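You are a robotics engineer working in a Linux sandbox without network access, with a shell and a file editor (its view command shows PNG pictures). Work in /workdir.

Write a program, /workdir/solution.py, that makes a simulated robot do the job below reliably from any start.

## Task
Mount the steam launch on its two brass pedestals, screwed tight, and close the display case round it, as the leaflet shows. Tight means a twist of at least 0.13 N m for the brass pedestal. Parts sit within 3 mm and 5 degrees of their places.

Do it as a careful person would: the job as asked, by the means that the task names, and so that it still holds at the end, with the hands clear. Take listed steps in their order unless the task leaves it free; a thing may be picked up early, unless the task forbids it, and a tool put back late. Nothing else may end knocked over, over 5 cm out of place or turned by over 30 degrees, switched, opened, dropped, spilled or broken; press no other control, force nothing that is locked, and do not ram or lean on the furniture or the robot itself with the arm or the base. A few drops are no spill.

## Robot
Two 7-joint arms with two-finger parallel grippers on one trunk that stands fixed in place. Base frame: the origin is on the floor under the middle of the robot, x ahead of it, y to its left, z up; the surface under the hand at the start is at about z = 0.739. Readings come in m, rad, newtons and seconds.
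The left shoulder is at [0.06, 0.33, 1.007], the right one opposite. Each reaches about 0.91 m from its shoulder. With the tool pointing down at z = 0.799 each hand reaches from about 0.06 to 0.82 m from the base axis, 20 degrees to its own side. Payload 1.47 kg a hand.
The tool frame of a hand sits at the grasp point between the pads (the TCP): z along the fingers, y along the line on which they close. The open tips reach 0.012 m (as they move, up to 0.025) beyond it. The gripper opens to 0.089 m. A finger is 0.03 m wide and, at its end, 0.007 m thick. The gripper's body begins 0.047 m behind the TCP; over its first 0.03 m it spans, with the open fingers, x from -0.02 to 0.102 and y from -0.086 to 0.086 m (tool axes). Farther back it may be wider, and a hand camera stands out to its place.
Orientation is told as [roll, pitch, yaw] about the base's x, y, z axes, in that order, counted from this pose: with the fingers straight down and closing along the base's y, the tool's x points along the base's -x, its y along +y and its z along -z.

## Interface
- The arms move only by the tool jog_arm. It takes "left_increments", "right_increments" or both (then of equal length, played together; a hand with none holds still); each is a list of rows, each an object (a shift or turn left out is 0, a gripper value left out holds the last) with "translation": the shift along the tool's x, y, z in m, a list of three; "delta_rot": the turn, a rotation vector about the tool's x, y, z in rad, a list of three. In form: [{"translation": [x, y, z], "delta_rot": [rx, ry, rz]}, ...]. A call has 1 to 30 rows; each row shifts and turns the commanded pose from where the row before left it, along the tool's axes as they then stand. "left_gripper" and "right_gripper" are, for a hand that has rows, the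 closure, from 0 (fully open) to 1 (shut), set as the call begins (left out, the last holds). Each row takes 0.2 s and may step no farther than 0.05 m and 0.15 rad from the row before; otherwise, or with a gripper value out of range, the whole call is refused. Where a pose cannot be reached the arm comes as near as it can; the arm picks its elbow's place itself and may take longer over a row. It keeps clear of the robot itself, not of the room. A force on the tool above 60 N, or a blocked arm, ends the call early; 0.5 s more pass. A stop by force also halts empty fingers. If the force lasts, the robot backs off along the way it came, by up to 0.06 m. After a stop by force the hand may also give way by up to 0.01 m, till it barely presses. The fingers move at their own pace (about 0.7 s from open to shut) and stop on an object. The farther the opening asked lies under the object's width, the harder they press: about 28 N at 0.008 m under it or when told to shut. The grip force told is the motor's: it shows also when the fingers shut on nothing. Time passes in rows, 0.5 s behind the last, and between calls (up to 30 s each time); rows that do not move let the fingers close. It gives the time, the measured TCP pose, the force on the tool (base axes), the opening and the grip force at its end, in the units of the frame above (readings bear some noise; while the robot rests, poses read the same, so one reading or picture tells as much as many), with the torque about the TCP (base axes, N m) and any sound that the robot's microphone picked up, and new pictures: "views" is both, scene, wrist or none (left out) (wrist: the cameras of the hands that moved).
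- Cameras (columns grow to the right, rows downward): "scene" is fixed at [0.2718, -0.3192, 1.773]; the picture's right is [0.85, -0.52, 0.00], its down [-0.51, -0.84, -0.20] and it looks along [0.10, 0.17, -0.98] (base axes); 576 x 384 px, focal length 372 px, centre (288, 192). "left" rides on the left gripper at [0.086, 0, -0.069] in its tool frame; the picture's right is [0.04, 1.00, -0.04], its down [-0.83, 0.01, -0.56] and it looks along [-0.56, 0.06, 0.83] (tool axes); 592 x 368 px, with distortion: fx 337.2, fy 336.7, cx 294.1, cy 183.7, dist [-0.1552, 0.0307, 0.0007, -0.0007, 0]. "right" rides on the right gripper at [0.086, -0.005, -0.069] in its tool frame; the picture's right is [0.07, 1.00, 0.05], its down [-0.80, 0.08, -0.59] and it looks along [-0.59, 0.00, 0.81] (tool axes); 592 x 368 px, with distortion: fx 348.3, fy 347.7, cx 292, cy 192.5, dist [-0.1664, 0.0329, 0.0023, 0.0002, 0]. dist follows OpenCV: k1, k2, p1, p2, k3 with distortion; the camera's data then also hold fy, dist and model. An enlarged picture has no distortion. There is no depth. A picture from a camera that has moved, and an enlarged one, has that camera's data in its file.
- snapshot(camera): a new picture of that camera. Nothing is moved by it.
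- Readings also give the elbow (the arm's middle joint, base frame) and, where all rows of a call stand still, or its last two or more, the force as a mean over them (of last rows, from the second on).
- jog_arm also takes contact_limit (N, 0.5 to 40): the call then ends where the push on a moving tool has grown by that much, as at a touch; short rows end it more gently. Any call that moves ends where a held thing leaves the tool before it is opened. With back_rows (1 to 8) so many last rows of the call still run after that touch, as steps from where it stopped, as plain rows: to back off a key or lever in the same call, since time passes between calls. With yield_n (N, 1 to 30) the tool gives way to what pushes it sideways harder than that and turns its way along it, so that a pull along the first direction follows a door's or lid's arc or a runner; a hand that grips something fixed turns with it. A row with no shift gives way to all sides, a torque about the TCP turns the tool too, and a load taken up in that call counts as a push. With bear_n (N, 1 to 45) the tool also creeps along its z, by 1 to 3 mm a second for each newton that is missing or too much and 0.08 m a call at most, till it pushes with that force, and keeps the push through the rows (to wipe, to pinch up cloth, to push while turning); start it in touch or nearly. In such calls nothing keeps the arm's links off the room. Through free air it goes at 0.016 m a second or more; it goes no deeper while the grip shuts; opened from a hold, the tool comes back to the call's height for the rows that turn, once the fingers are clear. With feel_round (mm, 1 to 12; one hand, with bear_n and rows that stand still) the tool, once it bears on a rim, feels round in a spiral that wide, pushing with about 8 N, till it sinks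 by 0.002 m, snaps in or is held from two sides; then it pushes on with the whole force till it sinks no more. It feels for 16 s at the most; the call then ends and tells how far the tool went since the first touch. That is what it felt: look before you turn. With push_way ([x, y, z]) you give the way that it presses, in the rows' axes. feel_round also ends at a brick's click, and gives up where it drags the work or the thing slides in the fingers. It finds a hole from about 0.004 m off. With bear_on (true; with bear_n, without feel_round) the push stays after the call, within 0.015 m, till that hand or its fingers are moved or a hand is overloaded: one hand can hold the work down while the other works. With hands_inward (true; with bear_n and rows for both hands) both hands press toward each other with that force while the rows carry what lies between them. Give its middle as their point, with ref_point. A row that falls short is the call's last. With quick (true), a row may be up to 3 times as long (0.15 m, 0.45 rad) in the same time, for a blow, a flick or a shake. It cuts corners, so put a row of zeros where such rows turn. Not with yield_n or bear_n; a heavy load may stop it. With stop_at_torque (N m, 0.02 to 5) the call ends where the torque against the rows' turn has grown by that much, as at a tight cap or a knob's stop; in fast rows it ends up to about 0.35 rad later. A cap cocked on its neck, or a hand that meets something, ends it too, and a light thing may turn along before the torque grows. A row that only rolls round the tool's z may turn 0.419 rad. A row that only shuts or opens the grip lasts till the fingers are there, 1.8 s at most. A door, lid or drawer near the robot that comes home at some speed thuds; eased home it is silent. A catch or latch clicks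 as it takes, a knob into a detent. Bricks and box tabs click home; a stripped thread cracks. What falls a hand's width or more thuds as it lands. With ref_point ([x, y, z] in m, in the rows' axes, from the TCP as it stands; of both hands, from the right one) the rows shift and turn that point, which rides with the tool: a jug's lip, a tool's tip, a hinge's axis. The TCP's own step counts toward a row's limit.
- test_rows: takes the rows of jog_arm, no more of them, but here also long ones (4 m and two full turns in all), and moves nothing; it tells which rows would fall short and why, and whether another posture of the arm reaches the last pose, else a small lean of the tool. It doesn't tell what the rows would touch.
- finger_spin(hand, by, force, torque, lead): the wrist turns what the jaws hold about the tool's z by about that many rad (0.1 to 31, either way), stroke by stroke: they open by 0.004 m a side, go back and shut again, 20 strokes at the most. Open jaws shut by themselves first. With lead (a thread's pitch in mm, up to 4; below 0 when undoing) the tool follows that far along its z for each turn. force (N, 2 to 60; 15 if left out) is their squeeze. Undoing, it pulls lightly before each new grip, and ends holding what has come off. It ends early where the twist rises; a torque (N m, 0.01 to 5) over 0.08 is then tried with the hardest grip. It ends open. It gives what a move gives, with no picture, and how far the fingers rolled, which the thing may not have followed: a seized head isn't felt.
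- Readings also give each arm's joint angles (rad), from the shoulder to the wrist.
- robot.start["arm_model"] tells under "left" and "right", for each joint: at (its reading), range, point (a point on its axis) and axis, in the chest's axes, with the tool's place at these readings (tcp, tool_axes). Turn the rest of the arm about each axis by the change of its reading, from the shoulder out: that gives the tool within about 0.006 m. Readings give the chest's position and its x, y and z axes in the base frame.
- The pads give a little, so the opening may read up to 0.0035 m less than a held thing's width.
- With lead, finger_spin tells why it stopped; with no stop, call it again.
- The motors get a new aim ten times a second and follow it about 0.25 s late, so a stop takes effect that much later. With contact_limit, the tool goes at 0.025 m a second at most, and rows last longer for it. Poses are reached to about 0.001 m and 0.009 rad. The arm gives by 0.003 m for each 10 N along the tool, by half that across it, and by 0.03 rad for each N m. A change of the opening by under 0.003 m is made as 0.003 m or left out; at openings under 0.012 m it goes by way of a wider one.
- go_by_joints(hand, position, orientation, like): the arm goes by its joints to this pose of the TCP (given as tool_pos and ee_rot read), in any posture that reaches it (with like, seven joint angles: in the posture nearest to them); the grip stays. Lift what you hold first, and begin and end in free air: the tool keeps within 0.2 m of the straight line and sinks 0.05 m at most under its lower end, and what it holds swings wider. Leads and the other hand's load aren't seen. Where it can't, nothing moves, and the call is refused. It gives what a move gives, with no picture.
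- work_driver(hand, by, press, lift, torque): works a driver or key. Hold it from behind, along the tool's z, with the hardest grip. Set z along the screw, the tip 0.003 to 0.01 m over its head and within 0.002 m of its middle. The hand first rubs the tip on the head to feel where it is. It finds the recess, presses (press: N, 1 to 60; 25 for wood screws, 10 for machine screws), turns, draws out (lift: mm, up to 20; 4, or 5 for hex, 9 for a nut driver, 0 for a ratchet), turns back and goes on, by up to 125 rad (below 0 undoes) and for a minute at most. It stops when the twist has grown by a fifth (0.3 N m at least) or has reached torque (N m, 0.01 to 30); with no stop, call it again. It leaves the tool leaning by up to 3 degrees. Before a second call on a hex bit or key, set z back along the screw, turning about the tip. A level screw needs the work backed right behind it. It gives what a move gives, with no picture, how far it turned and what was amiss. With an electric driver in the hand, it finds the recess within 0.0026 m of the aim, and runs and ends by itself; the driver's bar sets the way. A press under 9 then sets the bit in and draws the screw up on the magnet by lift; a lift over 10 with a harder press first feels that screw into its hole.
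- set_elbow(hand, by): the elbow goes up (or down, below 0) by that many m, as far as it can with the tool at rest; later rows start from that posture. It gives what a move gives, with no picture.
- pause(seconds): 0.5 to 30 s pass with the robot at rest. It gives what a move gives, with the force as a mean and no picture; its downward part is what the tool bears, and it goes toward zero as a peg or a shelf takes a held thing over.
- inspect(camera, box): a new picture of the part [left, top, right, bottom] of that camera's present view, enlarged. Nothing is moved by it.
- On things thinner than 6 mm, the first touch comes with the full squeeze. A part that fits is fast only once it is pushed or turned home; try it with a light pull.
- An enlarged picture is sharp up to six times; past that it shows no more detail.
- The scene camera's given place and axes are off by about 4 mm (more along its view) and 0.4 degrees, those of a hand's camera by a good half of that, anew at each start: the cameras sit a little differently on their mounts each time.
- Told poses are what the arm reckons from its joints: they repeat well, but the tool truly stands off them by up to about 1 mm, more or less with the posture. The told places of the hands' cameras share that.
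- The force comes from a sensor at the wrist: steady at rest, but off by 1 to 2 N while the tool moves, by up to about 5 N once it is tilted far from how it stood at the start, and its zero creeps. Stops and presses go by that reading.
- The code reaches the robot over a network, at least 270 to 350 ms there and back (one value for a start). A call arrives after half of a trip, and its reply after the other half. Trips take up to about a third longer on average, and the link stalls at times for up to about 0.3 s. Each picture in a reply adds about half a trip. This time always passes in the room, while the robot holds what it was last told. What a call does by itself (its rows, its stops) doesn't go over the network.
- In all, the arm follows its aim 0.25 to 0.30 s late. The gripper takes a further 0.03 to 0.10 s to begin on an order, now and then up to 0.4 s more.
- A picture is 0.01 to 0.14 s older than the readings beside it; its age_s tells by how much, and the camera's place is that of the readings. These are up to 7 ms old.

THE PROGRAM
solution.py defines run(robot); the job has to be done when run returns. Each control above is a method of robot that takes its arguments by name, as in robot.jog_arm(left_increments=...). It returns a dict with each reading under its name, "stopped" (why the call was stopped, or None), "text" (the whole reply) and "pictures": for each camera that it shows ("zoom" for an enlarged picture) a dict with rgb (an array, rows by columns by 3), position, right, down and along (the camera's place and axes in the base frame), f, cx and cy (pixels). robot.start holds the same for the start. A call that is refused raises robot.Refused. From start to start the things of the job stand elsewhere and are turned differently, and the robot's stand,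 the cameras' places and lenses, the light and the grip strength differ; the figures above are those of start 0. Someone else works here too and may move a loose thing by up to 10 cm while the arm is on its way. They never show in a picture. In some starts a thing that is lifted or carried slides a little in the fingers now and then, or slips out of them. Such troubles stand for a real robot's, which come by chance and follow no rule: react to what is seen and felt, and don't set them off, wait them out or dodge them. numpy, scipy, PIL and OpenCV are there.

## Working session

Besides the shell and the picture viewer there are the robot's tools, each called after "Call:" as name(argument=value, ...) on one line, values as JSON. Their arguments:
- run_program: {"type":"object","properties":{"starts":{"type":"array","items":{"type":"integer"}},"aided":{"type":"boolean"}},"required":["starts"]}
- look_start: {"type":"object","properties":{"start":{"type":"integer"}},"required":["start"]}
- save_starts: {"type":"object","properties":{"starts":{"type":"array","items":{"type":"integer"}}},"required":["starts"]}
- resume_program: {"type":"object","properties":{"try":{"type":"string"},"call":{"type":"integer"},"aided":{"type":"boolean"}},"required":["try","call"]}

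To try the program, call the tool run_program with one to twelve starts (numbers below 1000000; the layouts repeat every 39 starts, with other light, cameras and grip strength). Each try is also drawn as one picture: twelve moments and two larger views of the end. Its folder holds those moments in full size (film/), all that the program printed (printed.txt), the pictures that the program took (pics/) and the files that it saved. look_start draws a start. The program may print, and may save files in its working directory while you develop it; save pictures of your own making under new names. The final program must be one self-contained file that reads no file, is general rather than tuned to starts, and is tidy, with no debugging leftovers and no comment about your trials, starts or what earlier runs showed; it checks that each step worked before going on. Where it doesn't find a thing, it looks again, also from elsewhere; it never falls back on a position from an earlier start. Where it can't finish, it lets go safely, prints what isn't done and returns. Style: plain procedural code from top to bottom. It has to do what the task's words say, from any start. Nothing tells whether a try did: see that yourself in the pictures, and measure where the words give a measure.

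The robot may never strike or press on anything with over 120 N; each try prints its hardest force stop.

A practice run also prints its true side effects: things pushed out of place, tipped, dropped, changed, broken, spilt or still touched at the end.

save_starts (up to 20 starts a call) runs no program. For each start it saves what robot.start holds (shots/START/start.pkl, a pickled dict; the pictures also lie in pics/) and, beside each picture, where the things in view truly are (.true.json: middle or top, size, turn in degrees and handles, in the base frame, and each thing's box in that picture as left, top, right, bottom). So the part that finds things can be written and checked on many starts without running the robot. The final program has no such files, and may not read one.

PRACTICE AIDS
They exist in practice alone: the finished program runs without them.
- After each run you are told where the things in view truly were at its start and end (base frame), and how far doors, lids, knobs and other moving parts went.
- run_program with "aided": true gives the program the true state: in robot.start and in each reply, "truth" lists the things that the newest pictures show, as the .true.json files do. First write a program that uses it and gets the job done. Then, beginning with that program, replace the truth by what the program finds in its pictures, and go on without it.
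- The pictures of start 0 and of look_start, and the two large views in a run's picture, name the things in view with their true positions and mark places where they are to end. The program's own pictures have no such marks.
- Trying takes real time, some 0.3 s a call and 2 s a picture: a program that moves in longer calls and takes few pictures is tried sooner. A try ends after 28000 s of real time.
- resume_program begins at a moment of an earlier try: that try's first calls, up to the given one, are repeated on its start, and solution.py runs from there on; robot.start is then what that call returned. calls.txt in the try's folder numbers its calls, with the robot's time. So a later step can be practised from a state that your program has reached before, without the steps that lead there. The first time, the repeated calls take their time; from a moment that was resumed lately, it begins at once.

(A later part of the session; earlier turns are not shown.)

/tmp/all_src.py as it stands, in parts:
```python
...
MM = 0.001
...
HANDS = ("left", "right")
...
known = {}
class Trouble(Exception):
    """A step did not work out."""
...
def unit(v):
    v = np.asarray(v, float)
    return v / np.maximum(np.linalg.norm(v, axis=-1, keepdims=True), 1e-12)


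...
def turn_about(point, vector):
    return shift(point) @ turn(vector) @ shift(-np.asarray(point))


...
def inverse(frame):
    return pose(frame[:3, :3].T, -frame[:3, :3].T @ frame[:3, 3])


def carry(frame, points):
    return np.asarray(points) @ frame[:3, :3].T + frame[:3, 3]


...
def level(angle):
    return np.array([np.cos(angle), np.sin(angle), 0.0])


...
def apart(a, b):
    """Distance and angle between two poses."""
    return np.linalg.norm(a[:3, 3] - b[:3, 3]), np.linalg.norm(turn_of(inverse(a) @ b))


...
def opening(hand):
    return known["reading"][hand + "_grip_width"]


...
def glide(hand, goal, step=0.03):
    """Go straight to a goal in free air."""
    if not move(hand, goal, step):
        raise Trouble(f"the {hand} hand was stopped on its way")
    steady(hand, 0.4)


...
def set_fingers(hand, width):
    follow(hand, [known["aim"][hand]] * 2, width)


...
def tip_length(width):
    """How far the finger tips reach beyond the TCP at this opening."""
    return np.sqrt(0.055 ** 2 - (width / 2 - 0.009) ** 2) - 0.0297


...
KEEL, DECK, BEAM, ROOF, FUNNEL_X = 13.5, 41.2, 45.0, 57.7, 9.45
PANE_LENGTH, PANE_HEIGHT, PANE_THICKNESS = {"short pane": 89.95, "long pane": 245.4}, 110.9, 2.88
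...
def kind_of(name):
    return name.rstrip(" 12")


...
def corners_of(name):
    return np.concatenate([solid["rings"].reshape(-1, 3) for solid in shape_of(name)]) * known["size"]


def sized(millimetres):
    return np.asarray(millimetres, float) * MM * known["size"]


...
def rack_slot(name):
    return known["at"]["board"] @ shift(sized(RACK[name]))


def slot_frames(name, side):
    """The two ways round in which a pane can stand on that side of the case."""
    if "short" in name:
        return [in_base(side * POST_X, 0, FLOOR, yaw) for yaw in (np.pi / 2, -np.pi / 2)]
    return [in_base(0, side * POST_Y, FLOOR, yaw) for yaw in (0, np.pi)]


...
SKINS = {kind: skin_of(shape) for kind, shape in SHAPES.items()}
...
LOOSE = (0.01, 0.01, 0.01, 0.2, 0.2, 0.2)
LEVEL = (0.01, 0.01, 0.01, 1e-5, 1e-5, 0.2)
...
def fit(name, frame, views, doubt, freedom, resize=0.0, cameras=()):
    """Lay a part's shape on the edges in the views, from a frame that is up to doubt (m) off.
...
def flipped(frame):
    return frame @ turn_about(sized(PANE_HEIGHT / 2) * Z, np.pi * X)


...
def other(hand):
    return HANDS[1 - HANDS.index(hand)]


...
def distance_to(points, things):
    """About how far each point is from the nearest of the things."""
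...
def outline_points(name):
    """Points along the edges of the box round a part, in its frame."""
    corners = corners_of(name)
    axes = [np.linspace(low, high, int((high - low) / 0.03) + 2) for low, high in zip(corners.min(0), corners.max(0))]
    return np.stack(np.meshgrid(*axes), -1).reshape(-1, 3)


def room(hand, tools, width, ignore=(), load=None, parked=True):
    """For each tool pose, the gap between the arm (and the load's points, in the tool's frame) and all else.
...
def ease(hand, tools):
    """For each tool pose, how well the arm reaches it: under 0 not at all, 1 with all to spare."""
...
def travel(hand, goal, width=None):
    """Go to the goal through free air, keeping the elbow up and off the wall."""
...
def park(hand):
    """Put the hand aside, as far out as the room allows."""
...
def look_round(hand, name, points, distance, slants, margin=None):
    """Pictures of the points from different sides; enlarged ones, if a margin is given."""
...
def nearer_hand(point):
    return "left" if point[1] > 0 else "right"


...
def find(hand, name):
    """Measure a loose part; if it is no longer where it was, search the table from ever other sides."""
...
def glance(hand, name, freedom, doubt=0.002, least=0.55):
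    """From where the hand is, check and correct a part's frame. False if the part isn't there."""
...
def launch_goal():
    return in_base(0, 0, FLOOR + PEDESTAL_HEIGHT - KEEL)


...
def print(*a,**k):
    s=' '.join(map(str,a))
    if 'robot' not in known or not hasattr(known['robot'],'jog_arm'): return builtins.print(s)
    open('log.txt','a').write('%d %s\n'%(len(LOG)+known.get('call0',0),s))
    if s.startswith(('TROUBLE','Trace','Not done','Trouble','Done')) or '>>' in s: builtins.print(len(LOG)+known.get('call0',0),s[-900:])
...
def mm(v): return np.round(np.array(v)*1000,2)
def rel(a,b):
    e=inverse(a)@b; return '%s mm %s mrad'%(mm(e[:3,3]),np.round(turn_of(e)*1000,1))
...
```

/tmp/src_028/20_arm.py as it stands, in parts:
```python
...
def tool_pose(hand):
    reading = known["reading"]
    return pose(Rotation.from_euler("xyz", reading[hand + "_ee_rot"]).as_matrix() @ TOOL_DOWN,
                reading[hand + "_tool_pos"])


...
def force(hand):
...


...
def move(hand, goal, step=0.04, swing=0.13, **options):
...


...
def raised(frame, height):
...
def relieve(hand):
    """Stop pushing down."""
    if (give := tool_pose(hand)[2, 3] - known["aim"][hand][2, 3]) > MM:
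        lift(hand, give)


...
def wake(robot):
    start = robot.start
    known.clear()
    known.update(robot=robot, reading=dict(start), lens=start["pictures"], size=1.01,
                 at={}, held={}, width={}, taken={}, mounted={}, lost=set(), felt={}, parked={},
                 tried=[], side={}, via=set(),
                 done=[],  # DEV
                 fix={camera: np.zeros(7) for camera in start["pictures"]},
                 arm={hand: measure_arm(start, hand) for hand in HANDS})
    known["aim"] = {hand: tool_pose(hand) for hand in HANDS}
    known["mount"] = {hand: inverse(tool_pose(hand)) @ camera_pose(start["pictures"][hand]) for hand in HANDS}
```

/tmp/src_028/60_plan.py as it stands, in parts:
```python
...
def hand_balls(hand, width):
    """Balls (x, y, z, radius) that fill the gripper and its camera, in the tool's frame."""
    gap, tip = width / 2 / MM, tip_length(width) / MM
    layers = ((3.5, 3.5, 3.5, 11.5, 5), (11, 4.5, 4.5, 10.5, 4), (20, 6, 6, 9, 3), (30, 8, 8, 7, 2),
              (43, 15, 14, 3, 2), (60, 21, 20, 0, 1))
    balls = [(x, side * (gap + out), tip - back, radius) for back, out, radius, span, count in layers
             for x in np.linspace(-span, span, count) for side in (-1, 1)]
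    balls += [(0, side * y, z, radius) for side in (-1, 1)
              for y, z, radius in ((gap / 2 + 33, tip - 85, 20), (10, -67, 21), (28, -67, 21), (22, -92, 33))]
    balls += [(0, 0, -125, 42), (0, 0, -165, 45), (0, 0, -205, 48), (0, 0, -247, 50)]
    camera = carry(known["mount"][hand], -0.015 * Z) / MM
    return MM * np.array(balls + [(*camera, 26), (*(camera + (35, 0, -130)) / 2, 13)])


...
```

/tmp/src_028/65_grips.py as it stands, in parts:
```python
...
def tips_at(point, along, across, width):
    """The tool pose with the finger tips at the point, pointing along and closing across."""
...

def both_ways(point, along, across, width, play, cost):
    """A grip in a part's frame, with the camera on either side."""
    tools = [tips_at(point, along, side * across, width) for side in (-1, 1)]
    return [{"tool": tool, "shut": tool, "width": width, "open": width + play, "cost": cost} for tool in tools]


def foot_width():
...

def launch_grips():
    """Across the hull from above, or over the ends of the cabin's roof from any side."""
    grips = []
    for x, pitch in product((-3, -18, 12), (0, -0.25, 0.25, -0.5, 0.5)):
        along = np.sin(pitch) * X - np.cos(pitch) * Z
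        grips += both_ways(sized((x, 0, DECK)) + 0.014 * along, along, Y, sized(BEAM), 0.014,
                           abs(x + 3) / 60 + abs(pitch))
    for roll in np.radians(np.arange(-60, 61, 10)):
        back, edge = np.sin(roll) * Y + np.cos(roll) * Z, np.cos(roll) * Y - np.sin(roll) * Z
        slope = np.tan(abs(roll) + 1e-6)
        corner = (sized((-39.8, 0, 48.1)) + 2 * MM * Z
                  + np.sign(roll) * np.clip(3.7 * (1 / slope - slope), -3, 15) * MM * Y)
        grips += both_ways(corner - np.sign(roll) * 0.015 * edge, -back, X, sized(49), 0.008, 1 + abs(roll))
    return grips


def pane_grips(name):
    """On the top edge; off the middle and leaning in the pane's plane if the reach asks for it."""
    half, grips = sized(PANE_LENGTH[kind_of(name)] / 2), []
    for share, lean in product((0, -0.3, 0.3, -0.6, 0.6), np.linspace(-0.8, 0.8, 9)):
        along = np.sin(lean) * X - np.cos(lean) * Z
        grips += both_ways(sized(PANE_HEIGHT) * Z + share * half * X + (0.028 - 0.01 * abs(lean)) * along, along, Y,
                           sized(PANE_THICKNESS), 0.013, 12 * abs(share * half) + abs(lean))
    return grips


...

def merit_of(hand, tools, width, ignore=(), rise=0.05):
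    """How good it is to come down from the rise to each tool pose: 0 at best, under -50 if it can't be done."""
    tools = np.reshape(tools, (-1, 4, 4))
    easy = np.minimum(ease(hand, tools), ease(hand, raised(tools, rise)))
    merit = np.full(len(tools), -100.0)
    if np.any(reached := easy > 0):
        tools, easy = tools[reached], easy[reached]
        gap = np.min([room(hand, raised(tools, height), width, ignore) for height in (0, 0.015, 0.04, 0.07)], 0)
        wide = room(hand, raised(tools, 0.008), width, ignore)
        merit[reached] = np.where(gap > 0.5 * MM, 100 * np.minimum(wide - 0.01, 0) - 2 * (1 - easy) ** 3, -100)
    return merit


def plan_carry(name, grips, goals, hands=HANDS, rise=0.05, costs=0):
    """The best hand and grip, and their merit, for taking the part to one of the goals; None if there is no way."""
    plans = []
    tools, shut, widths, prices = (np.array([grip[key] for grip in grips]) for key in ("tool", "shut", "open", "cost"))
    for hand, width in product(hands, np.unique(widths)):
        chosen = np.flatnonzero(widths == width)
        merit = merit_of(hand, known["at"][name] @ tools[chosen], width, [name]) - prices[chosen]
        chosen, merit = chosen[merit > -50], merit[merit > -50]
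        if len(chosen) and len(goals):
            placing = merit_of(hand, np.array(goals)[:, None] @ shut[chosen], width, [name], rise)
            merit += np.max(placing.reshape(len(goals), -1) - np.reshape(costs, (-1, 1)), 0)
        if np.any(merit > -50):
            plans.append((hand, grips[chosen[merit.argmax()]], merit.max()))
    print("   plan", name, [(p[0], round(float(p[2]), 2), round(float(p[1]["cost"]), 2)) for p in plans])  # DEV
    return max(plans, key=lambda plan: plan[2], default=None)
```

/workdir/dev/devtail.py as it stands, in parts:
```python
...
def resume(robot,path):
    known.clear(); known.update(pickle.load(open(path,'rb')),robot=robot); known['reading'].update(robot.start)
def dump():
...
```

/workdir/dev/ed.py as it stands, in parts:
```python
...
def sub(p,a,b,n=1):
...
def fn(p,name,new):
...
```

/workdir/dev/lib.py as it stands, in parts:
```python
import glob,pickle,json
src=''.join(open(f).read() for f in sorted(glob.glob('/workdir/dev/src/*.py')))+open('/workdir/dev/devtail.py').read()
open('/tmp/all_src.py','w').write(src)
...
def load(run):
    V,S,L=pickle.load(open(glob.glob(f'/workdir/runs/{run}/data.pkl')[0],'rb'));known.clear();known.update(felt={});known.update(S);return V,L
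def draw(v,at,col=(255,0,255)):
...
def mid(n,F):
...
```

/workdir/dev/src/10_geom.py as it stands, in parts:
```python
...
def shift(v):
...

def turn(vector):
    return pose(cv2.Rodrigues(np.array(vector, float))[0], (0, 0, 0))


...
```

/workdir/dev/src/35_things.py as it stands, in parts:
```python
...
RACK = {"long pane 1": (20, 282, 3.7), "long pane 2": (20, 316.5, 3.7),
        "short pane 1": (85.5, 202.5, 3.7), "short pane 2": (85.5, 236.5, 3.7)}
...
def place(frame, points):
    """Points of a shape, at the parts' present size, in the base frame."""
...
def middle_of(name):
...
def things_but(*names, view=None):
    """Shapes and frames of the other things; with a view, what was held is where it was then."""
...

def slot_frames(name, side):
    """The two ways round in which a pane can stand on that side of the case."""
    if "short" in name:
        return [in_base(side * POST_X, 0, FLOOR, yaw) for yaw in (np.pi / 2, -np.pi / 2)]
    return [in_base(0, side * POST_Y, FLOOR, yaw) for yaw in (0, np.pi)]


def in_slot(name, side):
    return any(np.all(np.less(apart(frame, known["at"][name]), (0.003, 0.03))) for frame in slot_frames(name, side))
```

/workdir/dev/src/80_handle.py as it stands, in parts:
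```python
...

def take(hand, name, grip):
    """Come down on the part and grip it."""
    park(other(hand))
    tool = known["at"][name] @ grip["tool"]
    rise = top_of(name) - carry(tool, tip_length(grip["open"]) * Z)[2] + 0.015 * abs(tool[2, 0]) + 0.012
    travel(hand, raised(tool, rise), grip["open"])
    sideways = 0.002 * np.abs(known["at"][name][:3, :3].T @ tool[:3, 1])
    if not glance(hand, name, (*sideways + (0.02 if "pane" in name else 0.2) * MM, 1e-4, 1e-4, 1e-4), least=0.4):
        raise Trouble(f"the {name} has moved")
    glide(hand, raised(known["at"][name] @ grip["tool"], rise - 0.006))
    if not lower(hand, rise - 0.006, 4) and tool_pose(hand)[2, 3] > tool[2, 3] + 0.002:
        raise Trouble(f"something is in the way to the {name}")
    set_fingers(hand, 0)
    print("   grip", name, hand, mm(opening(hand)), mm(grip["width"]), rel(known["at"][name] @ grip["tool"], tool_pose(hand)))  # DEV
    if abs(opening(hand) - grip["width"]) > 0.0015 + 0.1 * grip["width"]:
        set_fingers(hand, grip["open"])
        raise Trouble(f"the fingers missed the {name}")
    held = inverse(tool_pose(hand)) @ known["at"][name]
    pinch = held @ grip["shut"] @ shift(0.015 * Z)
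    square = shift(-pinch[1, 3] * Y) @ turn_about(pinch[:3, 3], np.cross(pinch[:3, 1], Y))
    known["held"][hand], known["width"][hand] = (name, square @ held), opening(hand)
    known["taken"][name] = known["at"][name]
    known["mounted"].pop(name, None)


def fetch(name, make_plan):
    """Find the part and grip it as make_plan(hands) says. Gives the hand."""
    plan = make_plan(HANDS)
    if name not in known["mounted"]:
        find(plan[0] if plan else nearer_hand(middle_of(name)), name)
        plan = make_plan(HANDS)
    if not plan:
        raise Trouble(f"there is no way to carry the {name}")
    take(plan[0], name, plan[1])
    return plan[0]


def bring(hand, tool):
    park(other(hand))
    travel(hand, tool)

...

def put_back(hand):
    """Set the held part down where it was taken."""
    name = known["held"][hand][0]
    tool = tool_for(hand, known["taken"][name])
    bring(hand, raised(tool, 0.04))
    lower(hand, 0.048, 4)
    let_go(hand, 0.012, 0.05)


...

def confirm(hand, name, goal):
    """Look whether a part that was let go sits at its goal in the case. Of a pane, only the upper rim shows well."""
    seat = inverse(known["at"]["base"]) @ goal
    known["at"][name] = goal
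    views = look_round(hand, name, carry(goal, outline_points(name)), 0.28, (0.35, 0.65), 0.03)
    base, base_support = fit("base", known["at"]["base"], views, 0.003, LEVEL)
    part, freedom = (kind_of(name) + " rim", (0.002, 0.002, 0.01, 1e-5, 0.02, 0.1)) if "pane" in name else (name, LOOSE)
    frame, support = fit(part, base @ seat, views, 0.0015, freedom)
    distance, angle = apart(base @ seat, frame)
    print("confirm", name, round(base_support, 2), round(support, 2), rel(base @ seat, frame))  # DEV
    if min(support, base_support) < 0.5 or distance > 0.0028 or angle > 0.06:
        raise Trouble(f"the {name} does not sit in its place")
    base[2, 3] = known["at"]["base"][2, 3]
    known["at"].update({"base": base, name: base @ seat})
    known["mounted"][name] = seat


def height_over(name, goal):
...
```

```bash
cd /workdir/dev && ./r <<'E'
D=pickle.load(open('drops.pkl','rb'))
for (s,n),F in sorted(D.items(),key=lambda x:(x[0][1],str(x[0][0]))):
    load('029_start%s'%s if not str(s).startswith('029') else s)
    if isinstance(F,dict): known['at']=F;F=F[n]
    B=known['at']['board'];c=carry(inverse(B)@F,corners_of(n))
    print(s,n,mm(carry(inverse(B),mid(n,F))).round(),'zrange',mm([c[:,2].min(),c[:,2].max()]).round(),'axes z',F[2,:3].round(2),'base',mm(carry(inverse(B),known['at']['base'][:3,3])).round())
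E
python3 carries.py 027; python3 carries.py 02[3-6] 2>&1 | tail -20
```

```text
0 long pane 1 [  7. -16.  77.] zrange [ 21. 132.] axes z [0. 0. 1.] base [ 24. -11.   0.]
13 long pane 1 [ 55. 164.  41.] zrange [ 3. 80.] axes z [-0.01  0.76  0.65] base [ 60. -24.   0.]
16 long pane 1 [-44. 201.  68.] zrange [  1. 136.] axes z [ 0.52  0.86 -0.01] base [67.  1. -0.]
20 long pane 1 [73. 28. 60.] zrange [20. 99.] axes z [-0.01  0.74  0.68] base [ 76. -12.  -0.]
3 long pane 1 [144.  23.  17.] zrange [-9. 44.] axes z [0.09 0.97 0.23] base [53. -6.  0.]
6 long pane 1 [ 70. 165.  49.] zrange [-0. 97.] axes z [0.   0.54 0.84] base [ 45. -14.   0.]
17 long pane 2 [ 51. 328.  62.] zrange [  4. 119.] axes z [-0.  0.  1.] base [82. 31.  0.]
9 long pane 2 [ 50. 180.  53.] zrange [ -1. 107.] axes z [-0.   -0.38  0.92] base [ 79. -81.  -0.]
17 short pane 1 [122. 212.  62.] zrange [  0. 123.] axes z [-0.09 -0.04  1.  ] base [82. 31.  0.]
6 short pane 1 [97. 85. 63.] zrange [  6. 119.] axes z [-0.    0.03  1.  ] base [ 45. -14.   0.]
0 short pane 2 [26. 81. 12.] zrange [ 1. 22.] axes z [-0.11  0.99  0.08] base [ 24. -11.   0.]
13 short pane 2 [58. 39. 33.] zrange [23. 42.] axes z [-0.02 -0.99  0.12] base [ 60. -24.   0.]
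16 short pane 2 [63. 59. 32.] zrange [22. 42.] axes z [0.03 0.99 0.13] base [67.  1. -0.]
20 short pane 2 [  9. 230.  75.] zrange [ 21. 130.] axes z [-0.   -0.18  0.98] base [ 76. -12.  -0.]
3 short pane 2 [ 89. 211.  62.] zrange [  4. 120.] axes z [-0. -0.  1.] base [53. -6.  0.]
9 short pane 2 [105.  11.  14.] zrange [ 0. 27.] axes z [ 0.01 -0.98  0.19] base [ 79. -81.  -0.]
start1: pe1 13s, pe1 6s OUT(h61), pe2 15s, pe2 19s, pe1 12s, la 29s, sh1 32s, sh2 34s, lo1 55s, lo2 23s, lo2 3s OUT(h141), lo2 7s, F 24.8
start2: pe1 12s, pe1 1s OUT(h30), pe2 15s, pe1 36s, la 39s, sh1 33s, sh2 33s, lo1 25s, lo1 9s, F 25.8
start3: pe1 10s, pe1 12s, pe1 22s, pe2 21s, pe2 25s, la 29s, sh1 38s, sh2 32s, lo1 39s, lo2 51s, li 26s, F 27.9
start4: pe1 6s OUT(h190), pe1 9s OUT(h69), pe2 9s OUT(h68), F 27.9
start6: pe2 12s, pe2 24s, pe1 16s, pe1 26s, la 25s, sh1 36s, sh2 32s, lo1 40s, lo2 34s, li 24s, F 27.7
start7: F 27.7
start8: pe1 16s, pe1 23s, pe2 14s, pe2 31s, la 3s OUT(h165), F 27.9
start9: pe2 15s, pe2 22s, pe1 15s, pe1 23s, la 24s, sh1 40s, sh2 36s, lo1 43s, lo2 36s, li 22s, F 27.5
Traceback (most recent call last):
  File "/workdir/dev/carries.py", line 13, in <module>
    o+=' %s%s %ds'%(m[2][:2],m[2][-1] if m[2][-1] in '12' else '',r['time_s']-ts)+(' OUT(h%d)'%(1000*(r[h+'_tool_pos'][2]-L[i][2][h+'_tool_pos'][2])) if out else '')+','
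                                                                  ~^^^^^^^^^^
KeyError: 'time_s'
```

View /workdir/start0/pics/000_scene.png

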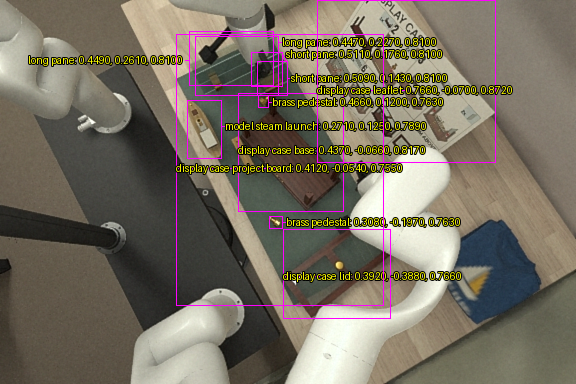

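```bash
cd /workdir/dev && cp -r src /tmp/src_030 && python3 - <<'E'
from ed import *
sub('src/60_plan.py','''              for y, z, radius in ((gap / 2 + 33, tip - 85, 20), (10, -67, 21), (28, -67, 21), (22, -92, 33))]
''','''              for y, z, radius in ((gap / 2 + 33, tip - 85, 20), (10, -67, 21), (28, -67, 21), (22, -92, 33))]
    balls += [(-48, -9, -90, 17), (-48, 9, -90, 17), (-46, 0, -108, 23)]
''')
fn('src/20_arm.py','raised','')
s=open('src/10_geom.py').read()
sub('src/10_geom.py','def turn(vector):','''def raised(frame, height, up=Z):
    return shift(height * up) @ frame


def over(frame, other_frame, up=Z):
    return (frame - other_frame)[:3, 3] @ up


def turn(vector):''')
fn('src/20_arm.py','lift','''
def lift(hand, height, step=0.012, up=Z):
    return move(hand, raised(known["aim"][hand], height, up), step)
''')
fn('src/20_arm.py','press','''
def press(hand, newtons, idle, most=0.012, up=Z):
    """Push down, by the most at most, till the upward force is that much over its idle reading. True if it is."""
    start = known["aim"][hand]
    while (missing := newtons - force(hand) @ up + idle) > 0 and over(start, known["aim"][hand], up) < most:
        if not lift(hand, -np.clip(0.4 * missing, 1.2, 3) * MM, 0.0015, up):
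            raise Trouble(f"the {hand} hand could not press on")
    return missing <= 0
''')
fn('src/20_arm.py','lower','''
def lower(hand, depth, newtons, step=0.004, up=Z):
    """Go straight down by the depth or till the tool rests on something. True if it went all the way."""
    idle, goal = force(hand) @ up, raised(known["aim"][hand], -depth, up)
    while over(known["aim"][hand], goal, up) > 0 and not move(hand, goal, step, contact_limit=newtons):
        if "row's line" not in known["reading"]["text"]:
            raise Trouble(f"the {hand} hand was stopped on its way down")
        touch = tool_pose(hand)
        known["aim"][hand] = raised(goal, over(touch, goal, up), up)
        if press(hand, newtons, idle, (1.5 + 0.4 * newtons) * MM, up) or over(touch, tool_pose(hand), up) < MM:
            return False
    return True
''')
sub('src/20_arm.py','if (give := tool_pose(hand)[2, 3] - known["aim"][hand][2, 3]) > MM:','if (give := over(tool_pose(hand), known["aim"][hand])) > MM:')
E
grep -n "height_over" src/*.py | wc -l; ./lg 028_start1 330 520 "plan\|watch base" | head -90
```

```text
7
353 glance base 0.9 [-0.76 0.34 -0. ] mm [-0. -0. 0.1] mrad err [-0.3 0.6 -0.1]
354 glance pedestal 2 0.94 [-0.29 -0.45 0.44] mm [-0. -0. 20.2] mrad err [0.3 -0.1 -0.1]
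355 == checkpoint p2 call 355 t 896.0 cpu 95
355 == checkpoint peds call 355 t 896.0 cpu 95
362 measure launch right 0.95 err [0.1 0. 0.5] 0.576
364 glance launch 0.84 [0.01 -0.27 -0.25] mm [0. 0. -0.] mrad err [0.1 -0. 0.1]
367 grip launch right 49.7 49.51 [-0.38 -0. -0.35] mm [-2.3 -1. 0.8] mrad
372 glance base 0.94 [0.62 0.14 0. ] mm [0. 0. 0.5] mrad err [-0.2 -0.1 -0.1]
373 in hand launch 0.99 [-0.64 -3.7 -1.42] mm [-68.5 10.4 -3.4] mrad err [0.4 -0.1 -0.1]
375 in hand launch 0.97 [0.24 -0.44 -1.66] mm [-2.6 0.2 1. ] mrad err [-0.6 0.3 -0. ]
376 over [-0.06 -0.2 4.78] mm [-3.5 -1.3 1.6] mrad
377 feel (0, 0, 0) [0.37 -0.95 -10.45] mm [-7.5 -5.2 -2. ] mrad [-1.3 -0.3 -0.8] [-0.09, 0.2, -0.13]
381 push [0.05 -0.03 -1.49] mm [-5.5 -3.3 -0.2] mrad [-3.1 -2.4 9.9]
390 confirm launch 0.93 0.92 [0.18 -0.1 0.34] mm [-2.8 -0.8 2.3] mrad
390 == checkpoint launch call 390 t 965.6 cpu 100
396 measure short pane 1 left 0.91 err [-0.4 0.7 -0. ] 1.0
398 glance short pane 1 0.84 [0. -0.09 0. ] mm [0. 0. 0.] mrad err [-0.4 0.6 -0. ]
401 grip short pane 1 left 2.9 2.91 [0.05 0.3 -0.99] mm [4. 1.7 4.2] mrad
404 glance base 0.91 [-0.66 0.18 0. ] mm [0. 0. -0.4] mrad err [0. 0.8 -0.1]
404 watch ((1.46), array([0.54, -0.29, 1.14]))
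406 in hand short pane 1 0.88 [1.01 0. -4.15] mm [0. -17.9 -0. ] mrad err [0.2 0.7 0.2]
409 in hand short pane 1 0.89 [0.01 0. -0.18] mm [0. 1.6 -0. ] mrad err [-0. 0.5 0.6]
410 over [-0.07 -0.36 4.94] mm [-4.6 1.4 -2.7] mrad
411 feel (0, 0, 0) [-0.22 -0.78 -10.16] mm [-4.6 1.4 -2.7] mrad [1.1 0. -1.4] [0.0, 0.12, 0.01]
417 down [0.76 -1.31 0.01] mm [-5.6 -0.6 -0.1] mrad [-1.2 1.7 4.8] [0.05, 0.17, 0.03]
424 confirm short pane 1 0.93 1.0 [-0.03 0.29 0.34] mm [-0. 0.5 2.9] mrad
424 == checkpoint s1 call 424 t 1038.0 cpu 104
428 measure short pane 2 left 0.84 err [0.4 -0.2 -2.3] 1.0
430 glance short pane 2 0.77 [-0. 0.18 0. ] mm [0. -0. 0.] mrad err [0.5 0. -2.3]
433 grip short pane 2 left 2.9 2.91 [0.22 0.25 0.05] mm [-5.8 0.2 -1.7] mrad
436 glance base 0.87 [0.12 -0.31 -0. ] mm [-0. 0. 2.8] mrad err [0.2 -0. -0.1]
436 watch ((1.47), array([0.57, -0.1 , 1.14]))
439 in hand short pane 2 0.84 [0. -0. 1.75] mm [-0. 0.3 -0. ] mrad err [-0. -0.2 0.2]
441 in hand short pane 2 0.89 [-0.06 -0. 0.1 ] mm [-0. -1. -0.] mrad err [-0.1 0.6 0.4]
442 over [0.01 0.42 5.35] mm [-0. -0.5 -0.6] mrad
443 feel (0, 0, 0) [0.16 -0.07 -10.25] mm [-0. -0.5 -0.6] mrad [0. 0.2 -0.8] [-0.01, 0.1, 0.02]
449 down [0.46 -0.35 4.93] mm [-2. -0.5 -0.6] mrad [-1. 0.2 6.8] [0.07, 0.27, 0.04]
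456 confirm short pane 2 0.87 1.0 [-0.13 -0.06 0.15] mm [-0. 2.4 -0.6] mrad
456 == checkpoint s2 call 456 t 1101.9 cpu 107
460 measure long pane 1 left 0.94 err [-0.1 0.4 -0.4] 1.0
462 glance long pane 1 0.91 [-0. -0.57 0. ] mm [0. -0. -0.] mrad err [-0.2 -0.2 -0.4]
465 grip long pane 1 left 2.9 2.91 [0.44 -0.05 -0.19] mm [3.6 -2.1 -0.2] mrad
467 [467] stop: stopped in row 4 (left hand): the held thing left the tool
467 Trouble: the long pane 1 slipped out of the fingers
474 hunt long pane 1 0.59 [23. 285. 1.] 1.0
474 long pane 1 0.88
474 hunt long pane 2 0.24 [16. 319. 2.] 1.0
474 long pane 2 0.82
478 measure long pane 1 left 0.94 err [0. 0.5 -0.6] 1.0
482 measure long pane 1 left 0.92 err [0. 0.3 0.2] 1.0
484 glance long pane 1 0.91 [-0. -0.08 0. ] mm [-0. 0. 0.] mrad err [-0. 0.2 0.2]
487 grip long pane 1 left 2.9 2.91 [0.33 0.15 0.14] mm [1.3 -7.5 -0.9] mrad
490 glance base 0.49 [0.1 0.72 -0. ] mm [-0. 0. -0.5] mrad err [0.6 0.1 -0.1]
497 measure base right 0.91 err [0.1 0. -0.1] 1.0
497 Trouble: the base has moved
501 glance base 0.51 [0.33 0.15 -0. ] mm [-0. 0. -3.2] mrad err [0.2 -0.3 -0.1]
508 measure base right 0.91 err [0.3 0.2 -0.1] 1.0
508 Trouble: the base has moved
```

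```bash
cd /workdir/dev && python3 - <<'E'
from ed import *
G='src/65_grips.py'
fn(G,'both_ways','''
def both_ways(point, along, across, width, play, cost):
    """A grip, with the camera on either side: the tool in the part's frame before and after the fingers shut."""
    return [{"tool": tool, "shut": tool, "across": across, "width": width, "wedge": 0, "open": width + play,
             "cost": cost} for tool in (tips_at(point, along, side * across, width) for side in (-1, 1))]
''')
fn(G,'launch_grips','''
def launch_grips(most_roll=60):
    """Across the hull from above, or over the ends of the cabin's roof from any side."""
    grips = []
    for x, pitch in product((-3, -18, 12), (0, -0.25, 0.25, -0.5, 0.5)):
        along = np.sin(pitch) * X - np.cos(pitch) * Z
        grips += both_ways(sized((x, 0, DECK)) + 0.014 * along, along, Y, sized(BEAM), 0.014,
                           abs(x + 3) / 60 + abs(pitch))
    for roll in np.radians(np.arange(-most_roll, most_roll + 1, 10)):
        back, edge = np.sin(roll) * Y + np.cos(roll) * Z, np.cos(roll) * Y - np.sin(roll) * Z
        slope = np.tan(np.clip(abs(roll), 1e-6, 1.5))
        corner = (sized((-39.8, 0, 48.1)) + 2 * MM * Z
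                  + np.sign(roll) * np.clip(3.7 * (1 / slope - slope), -3, 15) * MM * Y)
        grips += both_ways(corner - np.sign(roll) * 0.015 * edge, -back, X, sized(49), 0.008, 1 + abs(roll))
    return grips


def keel_grips():
    """On the keel and the cabin's roof of a launch that lies on its side."""
    grips = []
    for side, lean in product((-1, 1), (0, -0.3, 0.3)):
        along = np.sin(lean) * X + side * np.cos(lean) * Y
        grips += both_ways(sized((-22, 0, (KEEL + ROOF) / 2)) + 0.008 * along, along, Z, sized(ROOF - KEEL), 0.01,
                           2.5 + abs(lean))
    return grips
''')
fn(G,'pane_grips','''
def edge_grips(point, outward, lean, depth, cost):
    """On a pane's edge, leaning in the pane's plane."""
    along = np.sin(lean) * np.cross(Y, outward) - np.cos(lean) * outward
    return both_ways(point + depth * (1 - 0.35 * abs(lean)) * along, along, Y, sized(PANE_THICKNESS), 0.013,
                     cost + 12 * abs(point[0]) + abs(lean))


def pane_grips(name):
    """On the top edge of a standing pane. A fallen one is taken by any edge, with a finger scooping under it."""
    half, height = sized((PANE_LENGTH[kind_of(name)] / 2, PANE_HEIGHT))
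    edges = [(height * Z + share * half * X, Z) for share in (0, -0.3, 0.3, -0.6, 0.6)]
    if known["at"][name][2, 2] > 0.99:
        return [grip for edge in edges for lean in np.linspace(-0.8, 0.8, 9) for grip in edge_grips(*edge, lean, 0.028, 0)]
    edges += [(height * Z + side * (half - 0.01) * X, Z) for side in (-1, 1)]
    edges += [(share * height * Z + side * half * X, side * X) for side in (-1, 1) for share in (0.6, 0.85)]
    grips = []
    for (point, outward), flip, lean, depth, scoop in product(edges, (np.eye(4), flipped(np.eye(4))),
                                                              np.linspace(-0.8, 0.8, 5), (0.026, 0.016, 0.01),
                                                              np.linspace(0, 0.8, 5)):
        upper = np.copysign(1, (known["at"][name] @ flip)[2, 1]) * Y
        wedge = round((depth * np.cos(lean) + 0.012 * abs(lean)) * np.tan(scoop) / 0.004) * 0.004
        tilt = flip @ turn_about(point, scoop * np.cross(outward, upper)) @ shift(wedge / 2 * upper)
        grips += [dict(grip, tool=tilt @ grip["tool"], wedge=wedge + 0.004 * scoop, open=grip["open"] + wedge)
                  for grip in edge_grips(point, outward, lean, depth, 2.5 * scoop + 0.025 / depth - 1)]
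    return grips
''')
fn(G,'merit_of','''
def way_out(frame, grip):
    """The direction from which the fingers come to a part: from above, as far as the gripped faces allow."""
    across = frame[:3, :3] @ grip["across"]
    way = Z - abs(across[2]) * (frame @ grip["tool"])[:3, 2]
    return unit(way - way @ across * across)


def merit_of(hand, tools, width, ignore=(), rise=0.04, ups=Z):
    """How good it is to come down from the rise to each tool pose: 0 at best, under -50 if it can't be done."""
    tools = np.reshape(tools, (-1, 4, 4))
    easy = np.minimum(ease(hand, tools), ease(hand, raised(tools, rise, ups)))
    merit = np.full(len(tools), -100.0)
    free, ups = easy > 0, np.broadcast_to(ups, (len(tools), 3))
    for height in np.unique(np.minimum((0, 0.015, 0.04, 0.07), rise)):
        free[free] = room(hand, raised(tools, height, ups)[free], width, ignore) > 0.5 * MM
    gaps = room(hand, raised(tools, 0.008, ups)[free], width, ignore)
    merit[free] = 100 * np.minimum(gaps - 0.01, 0) - 2 * (1 - easy[free]) ** 3
    for failed in known["failed"]:
        merit -= 1.5 * np.exp(-np.sum(((tools - failed) * (1, 1, 2, 30)) ** 2, (1, 2)))
    return merit
''')
fn(G,'plan_carry','''
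def plan_carry(name, grips, goals, rise=0.04, costs=0):
    """The best hand and grip, and their merit, for taking the part to one of the goals; None if there is no way."""
    frame, plans = known["at"][name], []
    tools, shut, widths, prices = (np.array([grip[key] for grip in grips]) for key in ("tool", "shut", "open", "cost"))
    tools, ups = frame @ tools, np.array([way_out(frame, grip) for grip in grips])
    for hand, width in product(HANDS, np.unique(widths)):
        chosen = np.flatnonzero(widths == width)
        chosen = chosen[room(hand, tools[chosen], width) > -0.002]
        merit = merit_of(hand, tools[chosen], width, [name], ups=ups[chosen]) - prices[chosen]
        chosen, merit = chosen[merit > -50], merit[merit > -50]
        if len(chosen) and len(goals):
            placing = merit_of(hand, np.array(goals)[:, None] @ shut[chosen], width, [name], rise)
            merit += np.max(placing.reshape(len(goals), -1) - np.reshape(costs, (-1, 1)), 0)
        if np.any(merit > -50):
            plans.append((hand, grips[chosen[merit.argmax()]], merit.max()))
    print("   plan", name, [(p[0], round(float(p[2]), 2), round(float(p[1]["cost"]), 2)) for p in sorted(plans, key=lambda plan: -plan[2])[:3]])  # DEV
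    return max(plans, key=lambda plan: plan[2], default=None)
''')
sub('src/20_arm.py','tried=[], side={}','tried=[], failed=[], side={}')
sub('devtail.py',"known.clear(); known.update(pickle.load(open(path,'rb')),robot=robot)","known.clear(); known['failed']=[]; known.update(pickle.load(open(path,'rb')),robot=robot)")
sub('lib.py','known.update(felt={})','known.update(felt={},failed=[])')
E
./r <<'E'
import time
D=pickle.load(open('drops.pkl','rb'))
def rack_frames(name):
    half, height = sized((PANE_LENGTH[kind_of(name)] / 2, PANE_HEIGHT))
    ways=[np.eye(4)]+[shift(half*Z)@turn(s*np.pi/2*Y)@shift(-height/2*Z) for s in (-1,1) if 'short' in name]
    return [rack_slot(name)@turn(y*Z)@w for y in (0,np.pi) for w in ways]
for (s,n),F in sorted(D.items(),key=lambda x:(x[0][1],str(x[0][0]))):
    load('029_start%s'%s)
    known['at']=F;F=F[n];known['held']={};known['parked']={}
    t=time.time();g=pane_grips(n)
    print(s,n,F[2,:3].round(2),len(g),round(time.time()-t,1))
    for goals,rise in ((slot_frames(n,1),.124),(slot_frames(n,-1),.124),(rack_frames(n),.04)):
        plan_carry(n,g,goals,rise)
    print(round(time.time()-t,1))
E
```

```text
0 long pane 1 [0. 0. 1.] 90 0.0
   plan long pane 1 [('left', 0.0, 0.0), ('right', 0.0, 0.0)]
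   plan long pane 1 [('left', 0.0, 0.0), ('right', 0.0, 0.0)]
   plan long pane 1 [('left', -0.03, 0.0), ('right', -0.11, 0.0)]
1.2
13 long pane 1 [-0.01  0.76  0.65] 3300 0.2
   plan long pane 1 [('left', -1.57, 0.91), ('left', -1.77, 1.41), ('left', -2.12, 1.91)]
   plan long pane 1 [('left', -1.36, 0.91), ('left', -1.55, 1.41), ('left', -1.91, 1.91)]
   plan long pane 1 [('left', -1.36, 0.91), ('left', -1.76, 1.41), ('left', -2.26, 1.91)]
7.9
16 long pane 1 [ 0.52  0.86 -0.01] 3300 0.2
   plan long pane 1 [('left', -1.46, 1.46), ('left', -1.65, 1.42), ('left', -2.02, 2.02)]
   plan long pane 1 [('left', -1.46, 1.46), ('left', -1.65, 1.42), ('left', -2.02, 2.02)]
   plan long pane 1 [('left', -1.46, 1.46), ('left', -1.65, 1.42), ('left', -2.07, 2.02)]
7.2
20 long pane 1 [-0.01  0.74  0.68] 3300 0.2
   plan long pane 1 [('right', 0.04, -0.04), ('left', -0.36, 0.36), ('right', -0.46, 0.46)]
   plan long pane 1 [('left', -0.36, 0.36), ('right', -0.36, 0.36), ('left', -0.86, 0.86)]
   plan long pane 1 [('left', -0.83, 0.36), ('left', -1.5, 0.86), ('left', -2.17, 1.96)]
9.6
3 long pane 1 [0.09 0.97 0.23] 3300 0.2
   plan long pane 1 [('left', -5.71, 4.31)]
   plan long pane 1 [('left', -5.71, 4.31), ('right', -5.78, 4.31), ('right', -5.81, 4.41)]
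   plan long pane 1 [('left', -5.83, 4.31)]
5.1
6 long pane 1 [0.   0.54 0.84] 3300 0.2
   plan long pane 1 [('left', -0.92, 0.81), ('left', -1.31, 1.31), ('left', -1.81, 1.81)]
   plan long pane 1 [('left', -0.41, 0.41), ('right', -0.41, 0.41), ('left', -0.91, 0.91)]
   plan long pane 1 [('left', -0.41, 0.41), ('left', -0.91, 0.91), ('left', -1.58, 1.41)]
6.7
17 long pane 2 [-0.  0.  1.] 90 0.0
   plan long pane 2 [('left', -0.01, 0.0), ('right', -1.41, 1.26)]
   plan long pane 2 [('left', -0.01, 0.0), ('right', -3.13, 1.26)]
   plan long pane 2 [('left', -0.02, 0.0), ('right', -2.05, 0.8)]
0.5
9 long pane 2 [-0.   -0.38  0.92] 3300 0.2
   plan long pane 2 [('right', -1.42, 1.42), ('right', -1.92, 1.92), ('right', -2.03, 2.02)]
   plan long pane 2 [('right', -1.42, 1.42), ('left', -1.75, 1.32), ('right', -1.92, 1.92)]
   plan long pane 2 [('left', -1.07, 0.42), ('left', -1.25, 0.92), ('left', -1.77, 1.42)]
8.0
17 short pane 1 [-0.09 -0.04  1.  ] 90 0.0
   plan short pane 1 [('left', -0.79, 0.37), ('right', -2.59, 0.94)]
   plan short pane 1 [('left', -0.92, 0.37)]
   plan short pane 1 [('left', -0.42, 0.34), ('right', -1.48, 1.14)]
0.4
6 short pane 1 [-0.    0.03  1.  ] 90 0.0
   plan short pane 1 [('left', -0.41, 0.37)]
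   plan short pane 1 [('left', 0.0, 0.0), ('right', -1.67, 0.97)]
   plan short pane 1 [('left', 0.0, 0.0), ('right', -1.87, 1.13)]
0.6
0 short pane 2 [-0.11  0.99  0.08] 3300 0.2
   plan short pane 2 []
   plan short pane 2 []
   plan short pane 2 []
5.3
13 short pane 2 [-0.02 -0.99  0.12] 3300 0.2
   plan short pane 2 [('right', -5.94, 4.23)]
   plan short pane 2 [('right', -5.28, 4.23)]
   plan short pane 2 [('right', -5.23, 4.23)]
5.3
16 short pane 2 [0.03 0.99 0.13] 3300 0.2
   plan short pane 2 [('right', -5.94, 4.23)]
   plan short pane 2 [('right', -5.52, 4.23)]
   plan short pane 2 [('right', -5.45, 4.23)]
5.2
20 short pane 2 [-0.   -0.18  0.98] 3300 0.2
   plan short pane 2 [('left', 0.04, -0.04), ('left', -0.46, 0.46), ('right', -0.9, 0.76)]
   plan short pane 2 [('left', -0.15, 0.12), ('left', -0.65, 0.62), ('left', -1.15, 1.12)]
   plan short pane 2 [('left', 0.04, -0.04), ('left', -0.46, 0.46), ('right', -1.01, 0.92)]
11.4
3 short pane 2 [-0. -0.  1.] 90 0.0
   plan short pane 2 [('left', -1.44, 0.57)]
   plan short pane 2 [('left', -0.45, 0.0), ('right', -1.87, 0.77)]
   plan short pane 2 [('left', -0.51, 0.0), ('right', -1.72, 1.14)]
0.6
9 short pane 2 [ 0.01 -0.98  0.19] 3300 0.2
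   plan short pane 2 []
   plan short pane 2 []
   plan short pane 2 []
4.9
```

```bash
cd /workdir/dev && python3 - <<'E'
from ed import *
G='src/65_grips.py'
sub(G,'''(0.026, 0.016, 0.01),
                                                              np.linspace(0, 0.8, 5)):''','''(0.025, 0.015, 0.009),
                                                              (0, 0.25, 0.5, 0.7, 0.9)):''')
sub(G,'shift(wedge / 2 * upper)','shift((wedge / 2 + 0.007 * scoop) * upper)')
sub('src/35_things.py','''def slot_frames(name, side):''','''def rack_frames(name):
    """The ways in which a pane can stand in its slot of the rack; a short one also stands on its side."""
    half, height = sized((PANE_LENGTH[kind_of(name)] / 2, PANE_HEIGHT))
    on_side = [shift(half * Z) @ turn(side * np.pi / 2 * Y) @ shift(-height / 2 * Z) for side in (-1, 1)]
    return [rack_slot(name) @ turn(yaw * Z) @ way for way in [np.eye(4)] + on_side * ("short" in name)
            for yaw in (0, np.pi)]


def slot_frames(name, side):''')
sub('src/35_things.py','''def in_slot(name, side):
    return any(np.all(np.less(apart(frame, known["at"][name]), (0.003, 0.03))) for frame in slot_frames(name, side))''','''def sits_at(name, goal):
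    return np.all(np.less(apart(goal, known["at"][name]), (0.0028, 0.05)))


def in_slot(name, side):
    return any(sits_at(name, frame) for frame in slot_frames(name, side))''')
H='src/80_handle.py'
fn(H,'top_of','''
def bottom_of(name, frame):
    return carry(frame, corners_of(name))[:, 2].min()
''')
fn(H,'take','''
def take(hand, name, grip):
    """Come down on the part and grip it."""
    park(other(hand))
    frame = known["at"][name]
    tool, up = frame @ grip["tool"], way_out(frame, grip)
    depths = (carry(frame, corners_of(name)) - carry(tool, tip_length(grip["open"]) * Z)) @ up
    rise = depths.max() + np.abs(up @ tool[:3, :2]) @ (0.015, grip["open"] / 2) + 0.012
    travel(hand, raised(tool, rise, up), grip["open"])
    freedom = np.r_[0.002 * np.abs(grip["across"]) + (0.02 if name in RACK else 0.2) * MM, 1e-4, 1e-4, 1e-4]
    if not glance(hand, name, freedom, least=0.4):
        known["failed"].append(tool)
        raise Trouble(f"the {name} has moved")
    tool = known["at"][name] @ grip["tool"]
    glide(hand, raised(tool, rise - 0.006, up))
    if lower(hand, rise - 0.006, 4, up=up) or over(tool_pose(hand), tool, up) < 0.003:
        set_fingers(hand, 0)
    print("   grip", name, hand, mm(opening(hand)), mm(grip["width"]), mm(grip["wedge"]), rel(tool, tool_pose(hand)), force(hand))  # DEV
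    if abs(opening(hand) - grip["width"] - grip["wedge"] / 2) > 0.0015 + 0.1 * grip["width"] + grip["wedge"] / 2:
        known["failed"].append(tool)
        set_fingers(hand, grip["open"])
        move(hand, raised(tool, rise, up), 0.012)
        raise Trouble(f"the fingers did not get hold of the {name}")
    pinch = inverse(tool_pose(hand)) @ tool @ shift(0.015 * Z)
    square = shift(-pinch[1, 3] * Y) @ turn_about(pinch[:3, 3], np.cross(pinch[:3, 1], Y))
    known["held"][hand] = name, square @ pinch @ inverse(grip["shut"] @ shift(0.015 * Z))
    known["width"][hand], known["taken"][name] = grip["width"], known["at"][name]
    known["mounted"].pop(name, None)


def lift_off(hand, height=0.03):
    """Raise the part that was just gripped, first drawing it out from under anything that overhangs it."""
    name, grip = known["held"][hand]
    start, frame = known["aim"][hand], known["taken"][name]
    points = place(frame, SKINS[kind_of(name)][0][:250])

    def snag(draw):
        steps = np.r_[np.linspace(0 * draw, draw, 4), draw + np.outer(np.arange(0.01, 0.11, 0.01), Z)]
        gaps = np.minimum(distance_to(points + steps[:, None], things_but(name)).min(1),
                          room(hand, shift(steps) @ start, opening(hand)))
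        return np.sum(np.maximum(min(gaps[0], 0) - 0.003 - gaps, 0)) + 0.02 * np.linalg.norm(draw)

    if snag(0 * Z):
        draw = min((reach * (level(way) + 0.15 * Z) for reach in (0, 0.015, 0.035, 0.07)
                    for way in np.arange(0, 6.2, 0.4)), key=snag)
        print("   draw", mm(draw), snag(0 * Z), snag(draw))  # DEV
        move(hand, shift(draw) @ start, 0.005, contact_limit=12)
    lift(hand, height + max(0, bottom_of(name, frame) - bottom_of(name, start @ grip)), 0.008 if name in RACK else 0.012)
''')
fn(H,'fetch','''
def fetch(name, make_plan, rearrange):
    """Find the part and grip it as planned, rearranging it for as long as there is no plan. Gives the hand."""
    for _ in range(4):
        if name not in known["mounted"]:
            find((make_plan() or [nearer_hand(middle_of(name))])[0], name)
        if plan := make_plan():
            take(plan[0], name, plan[1])
            return plan[0]
        rearrange(name)
    raise Trouble(f"there is no way to carry the {name}")
''')
fn(H,'put_back','')
fn(H,'confirm','''
def confirm(hand, name, goal):
    """Look whether a part that was let go sits at its goal in the case. Of a pane, only the upper rim shows well."""
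    seat = inverse(known["at"]["base"]) @ goal
    known["at"][name] = goal
    views = look_round(hand, name, carry(goal, outline_points(name)), 0.28, (0.35, 0.65), 0.03)
    base, base_support = fit("base", known["at"]["base"], views, 0.003, LEVEL)
    part, freedom = (kind_of(name) + " rim", (0.002, 0.002, 0.01, 1e-5, 0.02, 0.1)) if name in RACK else (name, LOOSE)
    known["at"][name], support = fit(part, base @ seat, views, 0.0015, freedom)
    print("confirm", name, round(base_support, 2), round(support, 2), rel(base @ seat, known["at"][name]))  # DEV
    known["lost"] |= {thing for thing, seen in (("base", base_support), (name, support)) if seen < 0.5}
    if known["lost"] & {"base", name} or not sits_at(name, base @ seat):
        raise Trouble(f"the {name} does not sit in its place")
    base[2, 3] = known["at"]["base"][2, 3]
    known["at"].update({"base": base, name: base @ seat})
    known["mounted"][name] = seat
''')
E
./r <<'E'
import time
D=pickle.load(open('drops.pkl','rb'))
for (s,n),F in sorted(D.items(),key=lambda x:(x[0][1],str(x[0][0]))):
    load('029_start%s'%s)
    known['at']=F;F=F[n];known['held']={};known['parked']={}
    if abs(F[2,1])<.9: continue
    if s not in (13,16,'13','16'): known['at']['launch']=launch_goal()
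    t=time.time();g=pane_grips(n)
    print(s,n,F[2,:3].round(2),len(g),round(time.time()-t,1))
    for goals,rise in ((slot_frames(n,1),.124),(slot_frames(n,-1),.124),(rack_frames(n),.04)):
        plan_carry(n,g,goals,rise)
    if 'short' in n:
      for x,y in ((140,130),(-140,170)):
       for yaw in (0,.4,.8,1.57):
        known['at'][n]=known['at']['board']@shift((x*MM,y*MM,.0015))@turn(yaw*Z)@turn(np.pi/2*X)@shift(-.055*Z)
        print(x,y,yaw,end='');plan_carry(n,pane_grips(n),rack_frames(n))
E
```

```text
3 long pane 1 [0.09 0.97 0.23] 3300 0.2
   plan long pane 1 []
   plan long pane 1 []
   plan long pane 1 []
0 short pane 2 [-0.11  0.99  0.08] 3300 0.2
   plan short pane 2 []
   plan short pane 2 []
   plan short pane 2 []
140 130 0
   plan short pane 2 []
140 130 0.4
   plan short pane 2 []
140 130 0.8
   plan short pane 2 []
140 130 1.57
   plan short pane 2 []
-140 170 0
   plan short pane 2 [('left', -4.88, 3.95), ('left', -5.27, 4.45)]
-140 170 0.4
   plan short pane 2 []
-140 170 0.8
   plan short pane 2 []
-140 170 1.57
   plan short pane 2 [('right', -4.67, 3.69), ('right', -5.06, 4.19), ('left', -5.25, 3.95)]
13 short pane 2 [-0.02 -0.99  0.12] 3300 0.2
   plan short pane 2 [('right', -3.66, 2.92), ('right', -4.31, 4.03), ('left', -4.62, 3.72)]
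   plan short pane 2 [('right', -3.92, 3.08), ('right', -4.1, 3.15), ('left', -4.19, 3.32)]
   plan short pane 2 [('right', -4.08, 3.15), ('left', -4.73, 3.32), ('right', -4.84, 4.26)]
140 130 0
   plan short pane 2 []
140 130 0.4
   plan short pane 2 []
140 130 0.8
   plan short pane 2 []
140 130 1.57
   plan short pane 2 []
-140 170 0
   plan short pane 2 [('left', -4.88, 3.96), ('left', -5.34, 4.46)]
-140 170 0.4
   plan short pane 2 []
-140 170 0.8
   plan short pane 2 []
-140 170 1.57
   plan short pane 2 [('left', -4.78, 3.53), ('left', -5.28, 4.19)]
16 short pane 2 [0.03 0.99 0.13] 3300 0.2
   plan short pane 2 [('right', -3.71, 2.92), ('right', -4.36, 4.03), ('left', -4.56, 3.75)]
   plan short pane 2 [('left', -3.85, 2.92), ('right', -4.15, 3.15), ('left', -4.56, 3.75)]
   plan short pane 2 [('left', -3.9, 2.92), ('right', -4.07, 3.15), ('left', -4.67, 4.2)]
140 130 0
   plan short pane 2 []
140 130 0.4
   plan short pane 2 []
140 130 0.8
   plan short pane 2 []
140 130 1.57
   plan short pane 2 []
-140 170 0
   plan short pane 2 []
-140 170 0.4
   plan short pane 2 []
-140 170 0.8
   plan short pane 2 []
-140 170 1.57
   plan short pane 2 [('left', -4.87, 3.7), ('left', -5.45, 4.36)]
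9 short pane 2 [ 0.01 -0.98  0.19] 3300 0.2
   plan short pane 2 []
   plan short pane 2 []
   plan short pane 2 []
140 130 0
   plan short pane 2 []
140 130 0.4
   plan short pane 2 []
140 130 0.8
   plan short pane 2 []
140 130 1.57
   plan short pane 2 []
-140 170 0
   plan short pane 2 []
-140 170 0.4
   plan short pane 2 [('left', -5.71, 4.36), ('left', -6.19, 3.86), ('right', -6.89, 4.46)]
-140 170 0.8
   plan short pane 2 [('right', -6.88, 4.46)]
-140 170 1.57
   plan short pane 2 [('right', -6.49, 3.96), ('right', -6.88, 4.46)]
```

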